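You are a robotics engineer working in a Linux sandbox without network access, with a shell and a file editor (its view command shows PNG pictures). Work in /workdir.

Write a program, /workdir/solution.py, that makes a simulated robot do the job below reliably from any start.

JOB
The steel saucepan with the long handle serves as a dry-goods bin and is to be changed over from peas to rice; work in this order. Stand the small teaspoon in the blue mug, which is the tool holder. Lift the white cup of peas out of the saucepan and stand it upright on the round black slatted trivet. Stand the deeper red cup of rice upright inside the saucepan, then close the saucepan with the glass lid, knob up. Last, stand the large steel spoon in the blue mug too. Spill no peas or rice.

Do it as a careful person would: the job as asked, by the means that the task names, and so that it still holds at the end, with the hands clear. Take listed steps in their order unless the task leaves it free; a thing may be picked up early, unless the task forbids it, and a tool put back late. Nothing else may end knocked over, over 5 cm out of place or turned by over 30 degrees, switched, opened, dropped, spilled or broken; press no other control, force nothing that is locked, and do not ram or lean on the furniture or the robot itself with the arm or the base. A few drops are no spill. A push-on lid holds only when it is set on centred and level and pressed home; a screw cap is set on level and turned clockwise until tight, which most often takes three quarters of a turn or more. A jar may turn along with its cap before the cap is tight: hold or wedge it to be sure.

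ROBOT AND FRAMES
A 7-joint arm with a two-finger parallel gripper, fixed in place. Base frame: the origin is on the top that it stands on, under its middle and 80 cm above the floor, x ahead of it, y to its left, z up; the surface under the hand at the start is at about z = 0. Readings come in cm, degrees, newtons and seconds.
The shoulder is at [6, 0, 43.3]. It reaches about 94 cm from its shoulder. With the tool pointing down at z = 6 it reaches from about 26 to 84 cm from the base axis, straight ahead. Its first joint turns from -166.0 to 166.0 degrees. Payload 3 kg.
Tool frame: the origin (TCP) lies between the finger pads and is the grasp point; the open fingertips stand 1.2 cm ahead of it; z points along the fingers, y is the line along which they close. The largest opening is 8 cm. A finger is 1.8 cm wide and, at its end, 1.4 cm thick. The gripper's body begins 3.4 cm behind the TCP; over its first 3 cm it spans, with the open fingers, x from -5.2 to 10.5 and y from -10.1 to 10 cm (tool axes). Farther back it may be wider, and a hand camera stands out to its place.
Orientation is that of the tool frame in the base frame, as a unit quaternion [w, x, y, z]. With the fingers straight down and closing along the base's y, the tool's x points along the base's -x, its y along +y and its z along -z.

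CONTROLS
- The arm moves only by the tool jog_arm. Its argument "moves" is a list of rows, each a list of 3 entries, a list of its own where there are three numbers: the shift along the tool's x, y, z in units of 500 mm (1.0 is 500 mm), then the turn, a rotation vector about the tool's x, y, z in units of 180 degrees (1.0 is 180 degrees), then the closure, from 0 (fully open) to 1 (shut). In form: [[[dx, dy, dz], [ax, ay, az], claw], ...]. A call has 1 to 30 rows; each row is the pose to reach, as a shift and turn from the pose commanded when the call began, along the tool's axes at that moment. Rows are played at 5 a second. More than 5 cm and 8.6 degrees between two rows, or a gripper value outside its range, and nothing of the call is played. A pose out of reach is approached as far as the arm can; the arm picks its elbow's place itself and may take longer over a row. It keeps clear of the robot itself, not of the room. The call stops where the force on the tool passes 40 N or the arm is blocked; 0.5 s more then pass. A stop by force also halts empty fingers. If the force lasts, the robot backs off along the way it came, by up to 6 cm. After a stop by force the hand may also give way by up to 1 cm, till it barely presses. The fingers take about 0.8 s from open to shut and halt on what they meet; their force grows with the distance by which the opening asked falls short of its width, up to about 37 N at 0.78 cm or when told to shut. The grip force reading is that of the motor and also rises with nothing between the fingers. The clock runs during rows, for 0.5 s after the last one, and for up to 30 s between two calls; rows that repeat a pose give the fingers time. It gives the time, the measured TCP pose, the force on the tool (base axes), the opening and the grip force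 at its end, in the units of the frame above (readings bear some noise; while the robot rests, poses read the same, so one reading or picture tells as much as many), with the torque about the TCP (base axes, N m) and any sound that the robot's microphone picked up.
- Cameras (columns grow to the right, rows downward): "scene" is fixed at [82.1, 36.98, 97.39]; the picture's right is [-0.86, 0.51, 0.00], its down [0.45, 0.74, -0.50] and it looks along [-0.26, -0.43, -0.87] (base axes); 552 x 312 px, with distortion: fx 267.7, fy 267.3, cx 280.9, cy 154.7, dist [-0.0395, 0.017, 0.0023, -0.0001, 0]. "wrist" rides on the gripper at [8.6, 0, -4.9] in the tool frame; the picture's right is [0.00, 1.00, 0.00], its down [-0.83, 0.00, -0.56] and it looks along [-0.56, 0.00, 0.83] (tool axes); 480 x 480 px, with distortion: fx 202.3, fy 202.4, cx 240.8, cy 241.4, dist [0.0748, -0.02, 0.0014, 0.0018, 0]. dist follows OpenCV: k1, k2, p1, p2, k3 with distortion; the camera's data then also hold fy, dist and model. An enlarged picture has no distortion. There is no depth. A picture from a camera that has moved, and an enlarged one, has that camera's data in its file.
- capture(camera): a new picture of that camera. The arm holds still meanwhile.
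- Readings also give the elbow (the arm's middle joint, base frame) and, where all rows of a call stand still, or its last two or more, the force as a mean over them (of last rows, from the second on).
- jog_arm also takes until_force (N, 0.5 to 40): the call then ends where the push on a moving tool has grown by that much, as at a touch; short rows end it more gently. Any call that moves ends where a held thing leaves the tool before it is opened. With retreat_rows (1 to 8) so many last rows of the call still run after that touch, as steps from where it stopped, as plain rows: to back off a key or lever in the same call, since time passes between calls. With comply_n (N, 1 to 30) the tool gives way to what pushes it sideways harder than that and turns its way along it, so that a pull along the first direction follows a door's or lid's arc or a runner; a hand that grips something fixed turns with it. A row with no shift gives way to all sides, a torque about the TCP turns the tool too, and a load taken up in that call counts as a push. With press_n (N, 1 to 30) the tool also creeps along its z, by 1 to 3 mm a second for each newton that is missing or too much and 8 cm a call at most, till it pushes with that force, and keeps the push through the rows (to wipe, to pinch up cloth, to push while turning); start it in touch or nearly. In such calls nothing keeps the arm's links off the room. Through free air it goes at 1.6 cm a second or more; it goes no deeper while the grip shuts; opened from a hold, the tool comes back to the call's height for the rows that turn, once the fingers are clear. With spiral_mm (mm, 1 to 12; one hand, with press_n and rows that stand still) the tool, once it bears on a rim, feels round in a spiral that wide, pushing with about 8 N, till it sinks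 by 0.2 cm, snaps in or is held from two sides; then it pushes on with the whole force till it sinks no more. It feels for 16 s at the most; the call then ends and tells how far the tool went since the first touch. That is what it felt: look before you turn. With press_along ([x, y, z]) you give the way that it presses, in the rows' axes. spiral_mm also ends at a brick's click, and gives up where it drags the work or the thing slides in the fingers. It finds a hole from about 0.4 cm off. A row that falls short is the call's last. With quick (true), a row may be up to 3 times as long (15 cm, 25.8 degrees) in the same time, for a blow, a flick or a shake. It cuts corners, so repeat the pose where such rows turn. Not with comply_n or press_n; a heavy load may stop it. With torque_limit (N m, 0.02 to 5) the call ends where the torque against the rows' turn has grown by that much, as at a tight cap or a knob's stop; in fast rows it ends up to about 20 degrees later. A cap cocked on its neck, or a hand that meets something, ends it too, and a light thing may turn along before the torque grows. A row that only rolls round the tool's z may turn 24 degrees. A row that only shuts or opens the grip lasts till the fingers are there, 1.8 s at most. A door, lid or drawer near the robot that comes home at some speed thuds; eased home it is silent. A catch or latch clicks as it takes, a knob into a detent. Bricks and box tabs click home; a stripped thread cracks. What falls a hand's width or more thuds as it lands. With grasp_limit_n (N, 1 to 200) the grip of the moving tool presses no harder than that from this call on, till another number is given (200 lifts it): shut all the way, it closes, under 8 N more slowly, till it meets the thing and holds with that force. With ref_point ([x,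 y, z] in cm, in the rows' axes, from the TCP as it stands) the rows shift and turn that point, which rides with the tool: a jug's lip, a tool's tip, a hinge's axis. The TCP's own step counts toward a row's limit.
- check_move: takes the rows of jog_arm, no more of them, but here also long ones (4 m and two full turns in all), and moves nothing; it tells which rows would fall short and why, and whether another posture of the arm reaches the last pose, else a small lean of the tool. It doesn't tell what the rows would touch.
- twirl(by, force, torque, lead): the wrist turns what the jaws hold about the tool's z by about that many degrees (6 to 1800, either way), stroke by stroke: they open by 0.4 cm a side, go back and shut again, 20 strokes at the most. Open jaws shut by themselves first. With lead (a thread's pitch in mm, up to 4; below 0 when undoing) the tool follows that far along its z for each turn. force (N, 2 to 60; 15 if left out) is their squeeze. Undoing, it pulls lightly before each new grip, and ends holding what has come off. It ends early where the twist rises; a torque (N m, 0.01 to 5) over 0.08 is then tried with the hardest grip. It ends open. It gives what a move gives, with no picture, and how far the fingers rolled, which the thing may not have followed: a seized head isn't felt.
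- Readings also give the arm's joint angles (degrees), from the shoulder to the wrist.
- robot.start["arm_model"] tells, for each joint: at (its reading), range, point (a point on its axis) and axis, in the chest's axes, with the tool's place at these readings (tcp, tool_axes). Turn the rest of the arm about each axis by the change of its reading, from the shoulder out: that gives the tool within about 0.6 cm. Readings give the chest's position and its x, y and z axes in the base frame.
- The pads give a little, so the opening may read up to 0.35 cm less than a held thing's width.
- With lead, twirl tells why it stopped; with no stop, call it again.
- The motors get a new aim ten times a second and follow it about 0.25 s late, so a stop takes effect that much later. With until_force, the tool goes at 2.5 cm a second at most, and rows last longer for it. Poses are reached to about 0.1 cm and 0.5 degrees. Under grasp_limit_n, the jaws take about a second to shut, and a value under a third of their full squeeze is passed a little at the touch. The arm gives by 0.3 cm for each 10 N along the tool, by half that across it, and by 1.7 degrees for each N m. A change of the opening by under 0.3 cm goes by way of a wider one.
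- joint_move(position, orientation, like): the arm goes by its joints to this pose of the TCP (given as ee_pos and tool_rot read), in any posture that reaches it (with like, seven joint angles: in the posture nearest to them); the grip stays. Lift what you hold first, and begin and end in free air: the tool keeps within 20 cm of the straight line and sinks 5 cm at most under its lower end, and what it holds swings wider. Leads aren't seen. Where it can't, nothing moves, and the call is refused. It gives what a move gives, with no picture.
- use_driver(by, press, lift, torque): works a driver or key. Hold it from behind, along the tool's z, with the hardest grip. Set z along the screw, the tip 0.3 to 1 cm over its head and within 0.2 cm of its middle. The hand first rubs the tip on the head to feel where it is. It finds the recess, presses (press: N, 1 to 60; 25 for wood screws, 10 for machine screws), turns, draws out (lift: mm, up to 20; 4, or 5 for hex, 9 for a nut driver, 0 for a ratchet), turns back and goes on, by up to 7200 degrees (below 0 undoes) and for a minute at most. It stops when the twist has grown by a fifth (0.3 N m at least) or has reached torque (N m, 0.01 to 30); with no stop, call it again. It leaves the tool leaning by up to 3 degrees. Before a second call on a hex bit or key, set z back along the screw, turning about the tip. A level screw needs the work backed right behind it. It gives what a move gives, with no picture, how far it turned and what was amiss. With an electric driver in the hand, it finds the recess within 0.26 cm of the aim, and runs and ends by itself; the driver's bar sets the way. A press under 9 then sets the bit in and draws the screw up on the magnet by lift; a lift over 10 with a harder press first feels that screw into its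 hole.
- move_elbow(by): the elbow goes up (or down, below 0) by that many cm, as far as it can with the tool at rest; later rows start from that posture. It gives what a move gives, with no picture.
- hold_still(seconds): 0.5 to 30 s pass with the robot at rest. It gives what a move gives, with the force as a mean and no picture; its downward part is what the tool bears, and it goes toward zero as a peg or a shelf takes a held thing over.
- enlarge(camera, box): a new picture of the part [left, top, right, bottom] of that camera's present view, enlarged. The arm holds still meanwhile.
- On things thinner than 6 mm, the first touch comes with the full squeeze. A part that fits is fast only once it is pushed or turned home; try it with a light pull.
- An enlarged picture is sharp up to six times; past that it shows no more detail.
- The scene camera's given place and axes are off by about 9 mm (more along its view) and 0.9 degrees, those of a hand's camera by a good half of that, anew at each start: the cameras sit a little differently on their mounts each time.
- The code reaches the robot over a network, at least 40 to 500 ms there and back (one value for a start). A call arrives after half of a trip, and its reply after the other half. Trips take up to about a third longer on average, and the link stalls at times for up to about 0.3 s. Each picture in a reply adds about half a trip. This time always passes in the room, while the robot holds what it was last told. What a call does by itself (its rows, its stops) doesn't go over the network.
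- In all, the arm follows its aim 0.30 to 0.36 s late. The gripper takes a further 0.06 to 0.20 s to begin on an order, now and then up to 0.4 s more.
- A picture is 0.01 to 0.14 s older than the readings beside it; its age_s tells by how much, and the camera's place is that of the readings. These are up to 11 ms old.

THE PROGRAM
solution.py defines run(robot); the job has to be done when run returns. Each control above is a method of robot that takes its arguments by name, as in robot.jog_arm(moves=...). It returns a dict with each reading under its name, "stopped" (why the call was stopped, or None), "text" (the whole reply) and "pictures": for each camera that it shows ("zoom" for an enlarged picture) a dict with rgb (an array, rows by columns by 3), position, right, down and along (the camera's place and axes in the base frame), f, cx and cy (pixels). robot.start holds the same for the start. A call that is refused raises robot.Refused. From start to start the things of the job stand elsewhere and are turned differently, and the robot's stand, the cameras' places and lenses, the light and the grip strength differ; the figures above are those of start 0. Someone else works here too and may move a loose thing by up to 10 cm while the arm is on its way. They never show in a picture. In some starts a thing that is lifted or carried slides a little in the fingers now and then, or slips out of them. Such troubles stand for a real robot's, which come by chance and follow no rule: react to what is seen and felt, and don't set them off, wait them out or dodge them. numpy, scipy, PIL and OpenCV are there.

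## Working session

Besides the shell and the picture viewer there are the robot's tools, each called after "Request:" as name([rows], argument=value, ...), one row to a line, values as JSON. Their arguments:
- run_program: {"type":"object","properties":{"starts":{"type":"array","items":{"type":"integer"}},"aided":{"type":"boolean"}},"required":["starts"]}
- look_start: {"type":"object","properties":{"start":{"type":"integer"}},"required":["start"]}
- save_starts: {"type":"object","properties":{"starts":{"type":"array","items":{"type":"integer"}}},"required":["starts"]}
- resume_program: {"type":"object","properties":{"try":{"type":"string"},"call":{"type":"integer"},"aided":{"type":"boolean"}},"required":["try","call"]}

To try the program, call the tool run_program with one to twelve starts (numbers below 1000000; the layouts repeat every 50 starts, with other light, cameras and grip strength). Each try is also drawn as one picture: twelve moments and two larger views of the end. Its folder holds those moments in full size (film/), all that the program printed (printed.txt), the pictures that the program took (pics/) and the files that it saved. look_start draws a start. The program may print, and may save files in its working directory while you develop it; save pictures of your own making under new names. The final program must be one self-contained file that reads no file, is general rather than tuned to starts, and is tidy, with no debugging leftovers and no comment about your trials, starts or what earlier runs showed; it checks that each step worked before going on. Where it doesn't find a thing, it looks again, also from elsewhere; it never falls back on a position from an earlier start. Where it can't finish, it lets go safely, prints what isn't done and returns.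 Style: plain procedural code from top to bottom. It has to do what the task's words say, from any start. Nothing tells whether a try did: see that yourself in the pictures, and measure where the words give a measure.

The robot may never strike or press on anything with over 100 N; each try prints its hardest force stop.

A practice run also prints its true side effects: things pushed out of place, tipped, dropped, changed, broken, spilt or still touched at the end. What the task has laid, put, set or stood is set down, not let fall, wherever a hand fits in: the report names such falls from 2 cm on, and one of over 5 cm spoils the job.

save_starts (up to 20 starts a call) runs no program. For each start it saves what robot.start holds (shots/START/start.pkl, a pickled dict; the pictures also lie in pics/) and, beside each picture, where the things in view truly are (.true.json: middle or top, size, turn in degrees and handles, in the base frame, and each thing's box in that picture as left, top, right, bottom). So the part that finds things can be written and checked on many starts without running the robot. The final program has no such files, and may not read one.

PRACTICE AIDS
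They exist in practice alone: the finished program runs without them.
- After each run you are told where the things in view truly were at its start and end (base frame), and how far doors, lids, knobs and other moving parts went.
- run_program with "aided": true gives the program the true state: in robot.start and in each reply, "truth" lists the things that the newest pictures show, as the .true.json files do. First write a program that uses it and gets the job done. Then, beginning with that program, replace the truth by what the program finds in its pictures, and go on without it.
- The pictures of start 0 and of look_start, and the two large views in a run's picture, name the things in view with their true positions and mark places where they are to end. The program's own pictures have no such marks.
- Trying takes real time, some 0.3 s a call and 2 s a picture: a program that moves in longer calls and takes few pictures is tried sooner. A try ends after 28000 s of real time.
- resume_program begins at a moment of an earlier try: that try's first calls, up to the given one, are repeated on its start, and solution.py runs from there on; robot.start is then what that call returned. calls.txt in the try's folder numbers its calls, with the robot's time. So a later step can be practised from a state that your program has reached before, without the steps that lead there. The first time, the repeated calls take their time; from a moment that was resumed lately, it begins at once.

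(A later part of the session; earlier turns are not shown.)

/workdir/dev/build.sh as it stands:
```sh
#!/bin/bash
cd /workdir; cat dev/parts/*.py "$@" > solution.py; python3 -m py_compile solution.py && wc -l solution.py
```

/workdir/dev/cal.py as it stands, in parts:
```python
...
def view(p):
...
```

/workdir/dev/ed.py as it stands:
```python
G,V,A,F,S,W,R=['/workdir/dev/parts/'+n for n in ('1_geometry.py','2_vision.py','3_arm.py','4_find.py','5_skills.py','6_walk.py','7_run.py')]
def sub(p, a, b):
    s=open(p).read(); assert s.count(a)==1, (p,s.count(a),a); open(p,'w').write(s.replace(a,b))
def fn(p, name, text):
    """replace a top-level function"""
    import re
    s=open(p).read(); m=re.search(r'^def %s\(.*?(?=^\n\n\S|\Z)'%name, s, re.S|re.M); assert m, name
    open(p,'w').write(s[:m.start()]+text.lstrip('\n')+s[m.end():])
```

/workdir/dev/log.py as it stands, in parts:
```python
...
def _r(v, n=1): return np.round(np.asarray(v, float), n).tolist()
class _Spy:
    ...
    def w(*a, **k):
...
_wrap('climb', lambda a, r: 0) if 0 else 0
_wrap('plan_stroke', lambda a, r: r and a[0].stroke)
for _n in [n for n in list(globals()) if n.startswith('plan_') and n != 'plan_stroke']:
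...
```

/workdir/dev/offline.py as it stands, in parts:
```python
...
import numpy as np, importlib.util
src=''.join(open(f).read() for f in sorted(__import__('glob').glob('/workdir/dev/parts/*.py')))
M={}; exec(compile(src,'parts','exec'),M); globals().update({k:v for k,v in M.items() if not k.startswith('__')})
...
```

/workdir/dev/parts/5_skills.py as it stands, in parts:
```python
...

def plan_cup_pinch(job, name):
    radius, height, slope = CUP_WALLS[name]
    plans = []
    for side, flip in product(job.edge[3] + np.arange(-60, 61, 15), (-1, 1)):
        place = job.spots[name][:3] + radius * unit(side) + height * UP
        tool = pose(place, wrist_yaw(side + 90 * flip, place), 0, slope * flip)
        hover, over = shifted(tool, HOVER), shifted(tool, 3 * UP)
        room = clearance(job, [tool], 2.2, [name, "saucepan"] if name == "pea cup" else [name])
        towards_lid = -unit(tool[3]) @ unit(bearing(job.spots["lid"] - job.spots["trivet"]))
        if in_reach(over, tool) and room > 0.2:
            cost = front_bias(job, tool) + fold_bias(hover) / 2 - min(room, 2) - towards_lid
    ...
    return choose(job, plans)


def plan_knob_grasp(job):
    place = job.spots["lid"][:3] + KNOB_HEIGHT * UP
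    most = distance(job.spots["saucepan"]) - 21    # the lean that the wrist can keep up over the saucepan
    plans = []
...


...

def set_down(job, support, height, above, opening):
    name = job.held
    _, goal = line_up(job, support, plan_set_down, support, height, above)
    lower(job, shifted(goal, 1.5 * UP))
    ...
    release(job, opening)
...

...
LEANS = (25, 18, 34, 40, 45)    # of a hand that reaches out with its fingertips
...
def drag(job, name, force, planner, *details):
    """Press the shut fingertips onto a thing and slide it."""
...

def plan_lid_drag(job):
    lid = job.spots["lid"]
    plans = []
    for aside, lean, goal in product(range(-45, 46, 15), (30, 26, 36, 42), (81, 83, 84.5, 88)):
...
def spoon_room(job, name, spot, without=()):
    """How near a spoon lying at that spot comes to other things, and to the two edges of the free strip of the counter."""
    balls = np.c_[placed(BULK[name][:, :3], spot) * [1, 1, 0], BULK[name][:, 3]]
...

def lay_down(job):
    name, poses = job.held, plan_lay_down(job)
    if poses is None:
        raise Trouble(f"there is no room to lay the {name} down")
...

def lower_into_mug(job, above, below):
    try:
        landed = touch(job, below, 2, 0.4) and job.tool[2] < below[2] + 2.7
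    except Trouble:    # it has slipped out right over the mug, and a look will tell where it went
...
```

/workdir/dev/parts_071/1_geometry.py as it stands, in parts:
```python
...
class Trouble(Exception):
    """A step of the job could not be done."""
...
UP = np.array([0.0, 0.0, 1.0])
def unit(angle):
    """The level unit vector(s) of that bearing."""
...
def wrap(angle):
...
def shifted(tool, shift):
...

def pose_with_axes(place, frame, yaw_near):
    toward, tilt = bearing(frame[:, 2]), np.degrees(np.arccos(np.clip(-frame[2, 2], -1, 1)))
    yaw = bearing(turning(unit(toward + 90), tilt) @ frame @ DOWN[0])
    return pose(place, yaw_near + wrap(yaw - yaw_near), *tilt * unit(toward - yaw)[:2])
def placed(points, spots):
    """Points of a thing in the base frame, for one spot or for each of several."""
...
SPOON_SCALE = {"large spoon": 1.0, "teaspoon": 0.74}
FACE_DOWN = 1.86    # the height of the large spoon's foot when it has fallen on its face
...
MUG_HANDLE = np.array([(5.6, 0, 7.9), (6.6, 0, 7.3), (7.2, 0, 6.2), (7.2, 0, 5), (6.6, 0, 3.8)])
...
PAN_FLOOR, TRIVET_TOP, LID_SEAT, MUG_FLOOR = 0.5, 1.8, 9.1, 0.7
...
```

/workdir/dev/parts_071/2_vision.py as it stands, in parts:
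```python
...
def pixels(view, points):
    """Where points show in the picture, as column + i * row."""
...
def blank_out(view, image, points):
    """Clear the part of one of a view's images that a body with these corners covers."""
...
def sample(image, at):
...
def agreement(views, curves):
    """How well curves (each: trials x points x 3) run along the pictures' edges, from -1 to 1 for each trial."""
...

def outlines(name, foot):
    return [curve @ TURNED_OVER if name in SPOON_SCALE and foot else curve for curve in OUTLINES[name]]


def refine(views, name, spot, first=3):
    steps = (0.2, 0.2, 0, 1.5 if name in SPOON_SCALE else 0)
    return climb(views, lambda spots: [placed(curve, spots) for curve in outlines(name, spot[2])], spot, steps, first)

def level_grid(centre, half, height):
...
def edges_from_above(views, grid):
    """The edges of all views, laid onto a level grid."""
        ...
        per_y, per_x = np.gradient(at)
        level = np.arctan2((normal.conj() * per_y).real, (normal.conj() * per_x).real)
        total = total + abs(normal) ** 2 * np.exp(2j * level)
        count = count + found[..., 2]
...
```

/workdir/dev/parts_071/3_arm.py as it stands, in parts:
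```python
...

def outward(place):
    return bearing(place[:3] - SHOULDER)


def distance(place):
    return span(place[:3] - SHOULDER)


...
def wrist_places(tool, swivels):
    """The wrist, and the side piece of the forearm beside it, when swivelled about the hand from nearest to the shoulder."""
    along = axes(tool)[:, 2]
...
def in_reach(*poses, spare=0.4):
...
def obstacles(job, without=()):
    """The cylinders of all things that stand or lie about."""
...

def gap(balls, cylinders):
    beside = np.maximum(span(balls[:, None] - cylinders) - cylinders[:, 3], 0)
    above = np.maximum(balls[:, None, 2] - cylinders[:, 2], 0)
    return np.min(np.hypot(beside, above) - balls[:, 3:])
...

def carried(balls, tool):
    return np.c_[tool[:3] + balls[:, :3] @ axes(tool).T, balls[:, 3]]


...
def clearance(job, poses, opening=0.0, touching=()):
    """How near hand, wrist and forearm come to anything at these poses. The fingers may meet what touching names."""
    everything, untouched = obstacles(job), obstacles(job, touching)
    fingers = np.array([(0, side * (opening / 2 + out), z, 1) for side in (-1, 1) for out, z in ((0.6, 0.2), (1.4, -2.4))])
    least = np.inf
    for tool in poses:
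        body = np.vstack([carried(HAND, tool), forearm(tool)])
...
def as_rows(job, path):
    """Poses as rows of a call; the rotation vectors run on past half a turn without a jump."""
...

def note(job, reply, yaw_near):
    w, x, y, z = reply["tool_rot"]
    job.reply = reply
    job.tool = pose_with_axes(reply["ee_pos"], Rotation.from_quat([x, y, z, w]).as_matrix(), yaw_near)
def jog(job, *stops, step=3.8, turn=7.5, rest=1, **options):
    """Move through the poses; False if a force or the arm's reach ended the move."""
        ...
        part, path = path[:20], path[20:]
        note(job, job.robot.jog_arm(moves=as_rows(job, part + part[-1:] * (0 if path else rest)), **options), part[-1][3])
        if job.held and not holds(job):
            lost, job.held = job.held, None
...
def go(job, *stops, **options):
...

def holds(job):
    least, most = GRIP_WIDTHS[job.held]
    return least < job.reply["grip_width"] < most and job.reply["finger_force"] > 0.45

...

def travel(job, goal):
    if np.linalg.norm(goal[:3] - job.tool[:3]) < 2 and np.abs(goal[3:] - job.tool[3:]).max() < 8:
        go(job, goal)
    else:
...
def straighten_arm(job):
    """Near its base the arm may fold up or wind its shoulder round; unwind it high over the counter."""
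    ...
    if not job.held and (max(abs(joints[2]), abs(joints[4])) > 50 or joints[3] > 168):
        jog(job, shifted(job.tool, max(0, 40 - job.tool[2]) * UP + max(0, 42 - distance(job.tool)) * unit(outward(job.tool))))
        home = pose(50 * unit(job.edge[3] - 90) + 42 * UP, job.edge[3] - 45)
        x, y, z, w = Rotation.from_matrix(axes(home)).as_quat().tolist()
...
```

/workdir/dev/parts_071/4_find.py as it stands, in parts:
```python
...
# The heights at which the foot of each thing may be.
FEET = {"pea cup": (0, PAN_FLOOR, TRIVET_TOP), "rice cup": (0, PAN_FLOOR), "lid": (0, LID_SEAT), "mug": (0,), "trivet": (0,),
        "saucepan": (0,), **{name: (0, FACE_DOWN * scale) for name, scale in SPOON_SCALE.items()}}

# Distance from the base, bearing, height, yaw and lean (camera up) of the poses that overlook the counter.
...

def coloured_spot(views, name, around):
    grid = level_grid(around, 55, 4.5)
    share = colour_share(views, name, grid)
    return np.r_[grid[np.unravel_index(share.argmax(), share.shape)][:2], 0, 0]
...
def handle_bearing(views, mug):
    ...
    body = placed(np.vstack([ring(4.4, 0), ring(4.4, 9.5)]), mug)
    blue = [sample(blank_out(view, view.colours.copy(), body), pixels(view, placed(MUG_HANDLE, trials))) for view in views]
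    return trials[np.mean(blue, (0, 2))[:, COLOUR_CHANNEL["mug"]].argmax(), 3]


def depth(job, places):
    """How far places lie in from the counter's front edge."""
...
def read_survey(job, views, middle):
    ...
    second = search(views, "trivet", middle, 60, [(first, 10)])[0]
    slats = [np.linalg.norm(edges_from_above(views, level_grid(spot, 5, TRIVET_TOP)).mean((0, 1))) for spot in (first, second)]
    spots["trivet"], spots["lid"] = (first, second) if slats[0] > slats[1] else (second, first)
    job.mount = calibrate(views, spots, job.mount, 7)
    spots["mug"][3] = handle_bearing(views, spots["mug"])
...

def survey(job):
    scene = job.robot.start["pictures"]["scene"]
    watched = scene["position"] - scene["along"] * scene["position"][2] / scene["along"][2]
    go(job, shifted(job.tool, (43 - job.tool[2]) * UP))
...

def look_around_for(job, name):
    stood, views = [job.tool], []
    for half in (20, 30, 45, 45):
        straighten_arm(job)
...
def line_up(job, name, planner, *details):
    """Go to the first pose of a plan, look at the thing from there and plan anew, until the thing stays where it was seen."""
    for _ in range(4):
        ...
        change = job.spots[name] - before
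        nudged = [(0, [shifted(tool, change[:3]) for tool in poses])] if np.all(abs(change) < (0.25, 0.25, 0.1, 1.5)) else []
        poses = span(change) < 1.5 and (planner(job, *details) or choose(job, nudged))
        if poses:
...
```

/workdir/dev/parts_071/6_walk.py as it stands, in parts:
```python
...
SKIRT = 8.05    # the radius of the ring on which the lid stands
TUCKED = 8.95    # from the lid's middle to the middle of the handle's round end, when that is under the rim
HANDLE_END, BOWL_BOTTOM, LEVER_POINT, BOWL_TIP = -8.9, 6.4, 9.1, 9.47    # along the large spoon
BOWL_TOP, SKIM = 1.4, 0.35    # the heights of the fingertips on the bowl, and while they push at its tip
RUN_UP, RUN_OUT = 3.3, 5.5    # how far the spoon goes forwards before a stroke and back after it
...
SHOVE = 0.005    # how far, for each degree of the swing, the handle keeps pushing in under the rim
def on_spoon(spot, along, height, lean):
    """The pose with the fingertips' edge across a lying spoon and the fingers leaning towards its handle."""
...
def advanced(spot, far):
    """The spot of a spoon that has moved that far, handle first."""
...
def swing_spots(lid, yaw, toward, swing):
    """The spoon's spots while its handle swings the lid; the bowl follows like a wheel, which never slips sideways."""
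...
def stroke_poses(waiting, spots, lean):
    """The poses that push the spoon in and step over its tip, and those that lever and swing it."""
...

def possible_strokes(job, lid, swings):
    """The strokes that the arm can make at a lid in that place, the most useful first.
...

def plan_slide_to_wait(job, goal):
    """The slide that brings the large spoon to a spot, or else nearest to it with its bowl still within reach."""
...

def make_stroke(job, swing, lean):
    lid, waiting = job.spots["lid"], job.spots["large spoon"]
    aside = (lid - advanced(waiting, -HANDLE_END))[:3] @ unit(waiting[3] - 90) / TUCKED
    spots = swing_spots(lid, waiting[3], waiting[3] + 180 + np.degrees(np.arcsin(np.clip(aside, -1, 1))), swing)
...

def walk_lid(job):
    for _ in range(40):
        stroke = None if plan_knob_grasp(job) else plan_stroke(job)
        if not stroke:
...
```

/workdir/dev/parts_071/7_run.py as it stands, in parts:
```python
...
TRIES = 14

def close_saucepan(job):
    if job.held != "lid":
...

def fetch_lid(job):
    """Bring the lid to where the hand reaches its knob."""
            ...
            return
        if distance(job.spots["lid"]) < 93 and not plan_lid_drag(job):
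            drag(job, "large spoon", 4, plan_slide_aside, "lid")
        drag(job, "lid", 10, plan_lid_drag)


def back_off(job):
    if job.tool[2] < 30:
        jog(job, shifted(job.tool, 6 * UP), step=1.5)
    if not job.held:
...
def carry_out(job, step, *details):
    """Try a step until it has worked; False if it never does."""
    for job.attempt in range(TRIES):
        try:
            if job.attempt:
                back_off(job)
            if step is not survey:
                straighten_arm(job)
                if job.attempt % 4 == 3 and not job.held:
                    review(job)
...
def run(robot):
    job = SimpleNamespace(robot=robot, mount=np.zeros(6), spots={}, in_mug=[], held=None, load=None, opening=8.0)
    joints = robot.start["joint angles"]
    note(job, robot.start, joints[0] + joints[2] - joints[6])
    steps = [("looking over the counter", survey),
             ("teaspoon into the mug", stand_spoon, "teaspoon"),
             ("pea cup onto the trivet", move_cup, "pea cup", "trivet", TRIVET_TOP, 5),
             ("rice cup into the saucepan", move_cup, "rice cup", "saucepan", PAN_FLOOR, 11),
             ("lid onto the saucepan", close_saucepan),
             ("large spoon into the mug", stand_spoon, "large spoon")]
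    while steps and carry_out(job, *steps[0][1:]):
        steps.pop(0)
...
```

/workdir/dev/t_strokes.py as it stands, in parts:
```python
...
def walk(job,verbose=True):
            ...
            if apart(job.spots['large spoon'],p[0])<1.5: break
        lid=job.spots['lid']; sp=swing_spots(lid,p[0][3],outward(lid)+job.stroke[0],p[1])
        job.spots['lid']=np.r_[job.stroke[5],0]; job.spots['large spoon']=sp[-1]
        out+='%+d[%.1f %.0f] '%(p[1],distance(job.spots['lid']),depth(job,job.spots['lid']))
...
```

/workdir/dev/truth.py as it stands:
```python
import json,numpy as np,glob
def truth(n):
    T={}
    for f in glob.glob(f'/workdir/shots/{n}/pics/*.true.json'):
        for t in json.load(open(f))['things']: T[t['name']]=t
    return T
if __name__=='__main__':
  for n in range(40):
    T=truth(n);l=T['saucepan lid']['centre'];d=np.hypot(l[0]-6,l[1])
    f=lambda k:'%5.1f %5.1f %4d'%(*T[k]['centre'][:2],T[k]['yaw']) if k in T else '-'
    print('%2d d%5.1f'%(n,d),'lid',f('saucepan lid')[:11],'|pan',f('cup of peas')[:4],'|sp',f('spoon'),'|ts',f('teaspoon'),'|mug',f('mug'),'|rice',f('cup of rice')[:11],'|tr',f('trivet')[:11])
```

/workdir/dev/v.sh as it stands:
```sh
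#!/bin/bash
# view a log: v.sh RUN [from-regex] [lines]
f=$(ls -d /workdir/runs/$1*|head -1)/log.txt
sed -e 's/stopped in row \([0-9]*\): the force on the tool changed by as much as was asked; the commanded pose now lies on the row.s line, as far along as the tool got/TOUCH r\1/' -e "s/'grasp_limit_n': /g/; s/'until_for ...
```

```bash
cd /workdir; python3 - <<'EOF'
import sys; sys.path.insert(0,'dev')
from ed import *
# vision
sub(V,"""        level = np.arctan2((normal.conj() * per_y).real, (normal.conj() * per_x).real)
        total = total + abs(normal) ** 2 * np.exp(2j * level)""","""        angle = np.arctan2((normal.conj() * per_y).real, (normal.conj() * per_x).real)
        total = total + abs(normal) ** 2 * np.exp(2j * angle)""")
sub(V,"def outlines(name, foot):\n",'def outlines(name, foot):\n    """The curves by which a thing is known; a spoon whose foot is off the counter lies on its face."""\n')
sub(V,"def refine(views, name, spot, first=3):\n",'def refine(views, name, spot, first=3):\n    """The best spot for a thing close to a spot, and its agreement."""\n')
# geometry
sub(G,"def pose_with_axes(place, frame, yaw_near):\n",'def pose_with_axes(place, frame, yaw_near):\n    """The pose whose axes are the columns of frame, with its yaw within half a turn of yaw_near."""\n')
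# arm
sub(A,'''"""The wrist, and the side piece of the forearm beside it, when swivelled about the hand from nearest to the shoulder."""''',
'''"""The wrist and the forearm's side piece, swivelled about the hand from their place nearest to the shoulder."""''')
sub(A,'''def outward(place):
''','''def outward(place):
    """The bearing of a place from the shoulder."""
''')
sub(A,'''def distance(place):
''','''def distance(place):
    """The level distance of a place from the shoulder."""
''')
sub(A,'''def gap(balls, cylinders):
''','''def gap(balls, cylinders):
    """The least distance between any of the balls and any of the upright cylinders."""
''')
sub(A,'''def carried(balls, tool):
''','''def carried(balls, tool):
    """Balls of the tool frame in the base frame."""
''')
sub(A,'''    fingers = np.array([(0, side * (opening / 2 + out), z, 1) for side in (-1, 1) for out, z in ((0.6, 0.2), (1.4, -2.4))])
''','''    fingers = np.array([(0, side * (opening / 2 + out), z, 1)
                        for side in (-1, 1) for out, z in ((0.6, 0.2), (1.4, -2.4))])
''')
sub(A,'''def note(job, reply, yaw_near):
''','''def note(job, reply, yaw_near):
    """Keep the robot's newest readings and the pose of its tool."""
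''')
sub(A,'''        note(job, job.robot.jog_arm(moves=as_rows(job, part + part[-1:] * (0 if path else rest)), **options), part[-1][3])
''','''        rows = as_rows(job, part if path else part + part[-1:] * rest)
        note(job, job.robot.jog_arm(moves=rows, **options), part[-1][3])
''')
sub(A,'''def holds(job):
''','''def holds(job):
    """Whether the opening and the grip force fit the thing that the hand should hold."""
''')
sub(A,'''def travel(job, goal):
''','''def travel(job, goal):
    """Go to a pose in free air, over whatever is on the way, and end with the elbow up."""
''')
sub(A,'''        jog(job, shifted(job.tool, max(0, 40 - job.tool[2]) * UP + max(0, 42 - distance(job.tool)) * unit(outward(job.tool))))
''','''        up, out = max(0, 40 - job.tool[2]), max(0, 42 - distance(job.tool))
        jog(job, shifted(job.tool, up * UP + out * unit(outward(job.tool))))
''')
# find
sub(F,'''FEET = {"pea cup": (0, PAN_FLOOR, TRIVET_TOP), "rice cup": (0, PAN_FLOOR), "lid": (0, LID_SEAT), "mug": (0,), "trivet": (0,),
        "saucepan": (0,), **{name: (0, FACE_DOWN * scale) for name, scale in SPOON_SCALE.items()}}''',
'''FEET = {"pea cup": (0, PAN_FLOOR, TRIVET_TOP), "rice cup": (0, PAN_FLOOR), "lid": (0, LID_SEAT),
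        "mug": (0,), "trivet": (0,), "saucepan": (0,),
        **{name: (0, FACE_DOWN * scale) for name, scale in SPOON_SCALE.items()}}''')
sub(F,'''    blue = [sample(blank_out(view, view.colours.copy(), body), pixels(view, placed(MUG_HANDLE, trials))) for view in views]
''','''    handles = placed(MUG_HANDLE, trials)
    blue = [sample(blank_out(view, view.colours.copy(), body), pixels(view, handles)) for view in views]
''')
sub(F,'''def coloured_spot(views, name, around):
''','''def coloured_spot(views, name, around):
    """Roughly where a cup or the mug stands, by its colour."""
''')
sub(F,'''def depth(job, places):''','''def grain(views, spot):
    """How much the edges around a spot all run one way, as the trivet's slats do."""
    return np.linalg.norm(edges_from_above(views, level_grid(spot, 5, TRIVET_TOP)).mean((0, 1)))


def depth(job, places):''')
sub(F,'''    slats = [np.linalg.norm(edges_from_above(views, level_grid(spot, 5, TRIVET_TOP)).mean((0, 1))) for spot in (first, second)]
    spots["trivet"], spots["lid"] = (first, second) if slats[0] > slats[1] else (second, first)
''','''    spots["lid"], spots["trivet"] = sorted((first, second), key=lambda spot: grain(views, spot))
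''')
sub(F,'''def survey(job):
''','''def survey(job):
    """Overlook the part of the counter that the scene camera watches, until all things of the job are found."""
''')
sub(F,'''def look_around_for(job, name):
''','''def look_around_for(job, name):
    """Look for a thing from up to four other sides, in ever wider circles."""
''')
sub(F,'''"""Go to the first pose of a plan, look at the thing from there and plan anew, until the thing stays where it was seen."""''',
'''"""Go to the first pose of a plan, look at the thing from there and plan anew, until it stays where it was seen."""''')
sub(F,'''        nudged = [(0, [shifted(tool, change[:3]) for tool in poses])] if np.all(abs(change) < (0.25, 0.25, 0.1, 1.5)) else []
''','''        slight = np.all(abs(change) < (0.25, 0.25, 0.1, 1.5))
        nudged = [(0, [shifted(tool, change[:3]) for tool in poses])] if slight else []
''')
# skills
sub(S,'''"""How near a spoon lying at that spot comes to other things, and to the two edges of the free strip of the counter."""''',
'''"""How near a spoon at that spot comes to other things, and to the two edges of the counter's free strip."""''')
sub(S,'''def plan_cup_pinch(job, name):
''','''def plan_cup_pinch(job, name):
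    """Poses that come down with one finger inside a cup's wall and one outside."""
''')
sub(S,'''def plan_knob_grasp(job):
''','''def plan_knob_grasp(job):
    """Poses that come down round the lid's knob."""
''')
sub(S,'''def set_down(job, support, height, above, opening):
''','''def set_down(job, support, height, above, opening):
    """Carry the held thing to the support, lower it until the support bears it, and let go."""
''')
sub(S,'''def plan_lid_drag(job):
''','''def plan_lid_drag(job):
    """Poses that draw the lid closer by its near rim."""
''')
sub(S,'''def lay_down(job):
''','''def lay_down(job):
    """Lay the held spoon back on the counter, bowl first."""
''')
sub(S,'''def lower_into_mug(job, above, below):
''','''def lower_into_mug(job, above, below):
    """Feel down until the spoon stands on the mug's floor."""
''')
# walk
src=open(W).read()
a=src.index("def possible_strokes"); b=src.index("def plan_slide_to_wait")
src=src[:a]+'''def useful_swings(job, lid, swings):
    """The swings that suit a lid in that place, best first, as (its place after it, bearing of its far edge, swing)."""
    others, wishes = obstacles(job, ["lid", "large spoon"]), []
    for toward, swing in product(outward(lid) + np.arange(-70, 71, 5), swings):
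        after = lid[:3] + (SKIRT + SHOVE * abs(swing)) * unit(toward) - SKIRT * unit(toward + swing)
        room = gap(np.array([[*after, 9]]), others)
        on_counter = 6 < depth(job, after) < 17.5 and depth(job, lid[:3] + SKIRT * unit(toward)) > 1
        if on_counter and room > 0 and distance(after) < distance(lid) + 0.3:
            cost = distance(after) + 0.04 * (depth(job, after) - 9) ** 2 + max(0, 2 - room)
            wishes.append((cost, after, toward, swing))
    return [wish[1:] for wish in sorted(wishes, key=lambda wish: wish[0])]


def fit_stroke(job, lid, toward, swing):
    """A stroke for that swing, as (spot where the spoon waits, swing, lean of the hand); None if there is none."""
    for heading in sorted(outward(lid) + np.arange(-39, 19, 3), key=lambda heading: abs(heading - toward)):
        tip = lid[:3] - TUCKED * unit(toward) - (LEVER_POINT - HANDLE_END) * unit(heading)
        if abs(heading - toward) > 60 or distance(tip) > 85.5:
            continue
        spots = swing_spots(lid, heading + 180, toward, swing)
        waiting = advanced(spots[0], -RUN_UP)
        room = np.min([spoon_room(job, "large spoon", spot, ["lid"]) for spot in [waiting] + spots])
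        if room < 0.3 or abs(wrap(spots[-1][3] + 180 - toward - swing)) > 55:
            continue
        for lean in LEANS:
            pushing, levering = stroke_poses(waiting, spots, lean)
            poses = [levering[0], *levering[-2:], *pushing[:2], on_spoon(waiting, BOWL_BOTTOM, BOWL_TOP, lean)]
            if in_reach(*poses, spare=0.1) and clearance(job, poses, 0, ["large spoon", "lid"]) > 0.4:
                return waiting, swing, lean
    return None


def plan_stroke(job):
    """The most useful stroke after which the lid can still be swung back towards the counter's front."""
    lid, deepest = job.spots["lid"], np.inf
    inwards = int(np.sign(np.cross(unit(outward(lid)), unit(job.edge[3]))[2]))
    for after, toward, swing in useful_swings(job, lid, (-35, -28, -21, -15, 15, 21, 28, 35)):
        stroke = depth(job, after) < deepest and fit_stroke(job, lid, toward, swing)
        if stroke:
            ways_back = (fit_stroke(job, after, *back[1:]) for back in useful_swings(job, after, [-15 * inwards]))
            if swing * inwards < 0 or distance(after) < 85 or any(ways_back):
                return stroke
            deepest = depth(job, after) - 0.3
    return None


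'''+src[b:]
open(W,'w').write(src)
sub(W,'''def make_stroke(job, swing, lean):
''','''def make_stroke(job, swing, lean):
    """Push the waiting spoon under the rim, lever the rim up, swing the lid and draw the spoon out again."""
''')
sub(W,'''def walk_lid(job):
''','''def walk_lid(job):
    """Make strokes until the hand reaches the lid's knob or no stroke is left."""
''')
sub(R,'''        if distance(job.spots["lid"]) < 93 and not plan_lid_drag(job):
            drag(job, "large spoon", 4, plan_slide_aside, "lid")
''','''        if not plan_lid_drag(job):
            if distance(job.spots["lid"]) > 93:
                raise Trouble("the lid is out of reach, even with the large spoon")
            drag(job, "large spoon", 4, plan_slide_aside, "lid")
''')
sub(R,'''def back_off(job):
''','''def back_off(job):
    """Rise from where a step broke off, and open the fingers if they are empty."""
''')
sub(R,'''    for job.attempt in range(TRIES):
        try:
            if job.attempt:
                back_off(job)
            if step is not survey:
                straighten_arm(job)
                if job.attempt % 4 == 3 and not job.held:''','''    for attempt in range(TRIES):
        job.attempt = attempt
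        try:
            if attempt:
                back_off(job)
            if step is not survey:
                straighten_arm(job)
                if attempt % 4 == 3 and not job.held:''')
sub(R,'''    job = SimpleNamespace(robot=robot, mount=np.zeros(6), spots={}, in_mug=[], held=None, load=None, opening=8.0)
''','''    job = SimpleNamespace(
        robot=robot,
        reply=None, tool=None, opening=8.0,    # the newest readings, the tool's pose, the opening asked for
        mount=np.zeros(6),                     # the hand camera's true shift and turn on its mount
        heading=None, edge=None,               # the bearing of the work place, the counter's front edge
        spots={}, in_mug=[],                   # where the things are
        held=None, load=None,                  # what the hand holds, and its bulk in the tool frame
        grasp=None, side=None,                 # the pose and spot of a cup or lid when taken; the side of a held spoon
        attempt=0)
''')
# a closing order that reads from top to bottom
src=open(R).read()
a=src.index("def close_saucepan"); b=src.index("def fetch_lid"); c=src.index("def back_off")
open(R,'w').write(src[:a]+src[b:c]+src[a:b]+src[c:])
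s=open('dev/log.py').read()
s=s.replace("lambda a, r: r and a[0].stroke","lambda a, r: r and (_r(r[0]), r[1], r[2], _r(a[0].spots['lid'][:2]))")
open('dev/log.py','w').write(s)
s=open('dev/t_strokes.py').read()
s=s.replace("""        lid=job.spots['lid']; sp=swing_spots(lid,p[0][3],outward(lid)+job.stroke[0],p[1])
        job.spots['lid']=np.r_[job.stroke[5],0];""","""        lid=job.spots['lid']; w=p[0]; toward=w[3]+180+np.degrees(np.arcsin(np.clip((lid-advanced(w,-HANDLE_END))[:3]@unit(w[3]-90)/TUCKED,-1,1))); sp=swing_spots(lid,p[0][3],toward,p[1])
        job.spots['lid']=np.r_[lid[:3]+(SKIRT+SHOVE*abs(p[1]))*unit(toward)-SKIRT*unit(toward+p[1]),0];""")
open('dev/t_strokes.py','w').write(s)
EOF
awk 'length>120{print FILENAME":"FNR": "$0}' dev/parts/*.py; dev/build.sh dev/log.py; cat dev/w.sh; export OMP_NUM_THREADS=1; python3 dev/t_strokes.py 37 7 12
```

```text
1442 solution.py
#!/bin/bash
# strokes of a run: plan, then the truth of lid and spoon at each stage
for r in "$@"; do for d in /workdir/runs/$r*; do echo "== $d"; /workdir/dev/v.sh $(basename $d) read_survey 9000 600 | python3 -W ignore -c "
import sys,re,numpy as np
lid=sp=None;out='';on=False;plan='';seen={};drags=0
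def st():
    end=np.array(sp[:2])-8.9*np.array([np.cos(np.radians(sp[2])),np.sin(np.radians(sp[2]))])
    return np.hypot(*(end-lid[:2]))
T=open('$d/log.txt').read()
m=re.search(r'saucepanlid\(\[([-\d.]+),([-\d.]+),[\d.]+\],[-\d.]+,(\d+)',T); lid=np.array(list(map(float,m.groups())))
m=re.search(r' spoon\(\[([-\d.]+),([-\d.]+),[\d.]+\],([-\d.]+),(\d+)',T); sp=list(map(float,m.groups()))
k=-1
for l in sys.stdin:
    l=l.strip()
    m=re.search(r'saucepanlid\(\[([-\d.]+),([-\d.]+),[\d.]+\],[-\d.]+,(\d+)',l)
    if m: lid=np.array(list(map(float,m.groups())))
    m=re.search(r' spoon\(\[([-\d.]+),([-\d.]+),[\d.]+\],([-\d.]+),(\d+)',l)
    if m: sp=list(map(float,m.groups()))
    m=re.search(r'search \(.(lid|large spoon).,\[([-\d.]*),([-\d.]*),[-\d.]*,([-\d.]*)\],([\d.]*)',l)
    if m: seen[m.group(1)]=list(map(float,m.groups()[1:]))
    if 'touch<drag' in l: drags+=1
    if 'plan_stroke' in l:
        plan=re.sub(r'.*stroke ','',l).replace('array','').replace(',0. ]','').replace(' ','').replace(',([',' >').split(')')[0]
        if 'None' in l: print('  no stroke')
    if 'touch<make_stroke' in l:
        a,b=seen['lid'],seen['large spoon']
        out='dr%d err L%+.1f%+.1f S%+.1f%+.1f%+.0f %s | r%.2f %s'%(drags,a[0]-lid0[0],a[1]-lid0[1],b[0]-sp0[0],b[1]-sp0[1],(b[2]-sp0[2]+180)%360-180,plan,st(),'' if 'TOUCH' in l else 'NOTOUCH'); k=0; drags=0
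    if 'lower<make_stroke' in l: lid0=lid; sp0=sp; k=-1
    if re.match(r'[0-9]* make_stroke<',l) and k>=0:
        k+=1
        if k<=2: out+=' t%d/%d r%.2f'%(lid[2],sp[3],st())+(' h%d'%(sp[2]%360-180) if k==2 else '')
        if k==4: out+=' => %.1f,%.1f d%.1f'%(lid[0],lid[1],np.hypot(lid[0]-6,lid[1])); print(out)
    if re.search('stroke|drag|watch',l) and re.search('stopped|OOR',l) or re.search(r'(mug|saucepan|cupof[a-z]*)\(',l) and re.search('stroke|drag|watch',l): print('   !'+re.sub(r'; the commanded.*?one','',l)[:200])
"; done; done
37 110.8 ss-15[110.8 12] s-15[110.6 10] s+15[110.1 12] s-15[109.7 10] s+21[108.6 12] s-21[107.8 10] s+21[105.8 12] s+21[103.6 14] s-28[102.4 10] s+28[100.0 13] s-28[98.8 10] s+15[97.2 11] s-28[95.6 7] s+15[94.4 9] s-21[92.9 7] s+15[91.8 9] s-21[90.3 6] s+15[89.4 8] s-15[88.0 7] X [93.7241072   7.04166304] | False 19 37 s
7 96.5 s-28[95.3 10] s+28[92.9 13] s-28[91.7 9] s+21[89.7 12] s+21[87.5 14] s-28[86.3 10] s+28[83.9 13]  | True 7 18 s
12 105.5 sss+35[102.7 14] s-21[101.6 11] s+28[99.0 14] s-21[97.9 11] s+28[95.2 14] s-21[94.1 12] s+28[91.4 15] s-21[90.3 12] s+28[87.6 15] s-35[86.9 10] s+28[84.2 13]  | True 11 28 s
```

```bash
cd /workdir; export OMP_NUM_THREADS=1; sed -i "s#glob('/workdir/dev/parts/\*.py')#glob('/workdir/dev/%s/*.py'%__import__('os').environ.get('PARTS','parts'))#" dev/offline.py; PARTS=parts_071 python3 dev/t_strokes.py 37 7 & python3 dev/t_plans.py 37 27; wait
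```

```text
37 110.8 ss-15[110.8 12] s-15[110.6 10] s+15[110.1 12] s-15[109.7 10] s+21[108.6 12] s-21[107.8 10] s+21[105.8 12] s+21[103.6 14] s-28[102.4 10] s+28[100.0 13] s-28[98.8 10] s+15[97.2 11] s-28[95.6 7] s+15[94.4 9] s-21[92.9 7] s+15[91.8 9] s-21[90.3 6] s+15[89.4 8] s-15[88.0 7] X [93.7241072   7.04166304] | False 19 38 s
37 sp-1 mug | ok | ok | w19 d(1.1) ok | sp-1 mug 40
7 96.5 s-28[95.3 10] s+28[92.9 13] s-28[91.7 9] s+21[89.7 12] s+21[87.5 14] s-28[86.3 10] s+28[83.9 13]  | True 7 18 s
27 sp-1 mug | ok | ok | w16 ok | sp-1 mug 33
```

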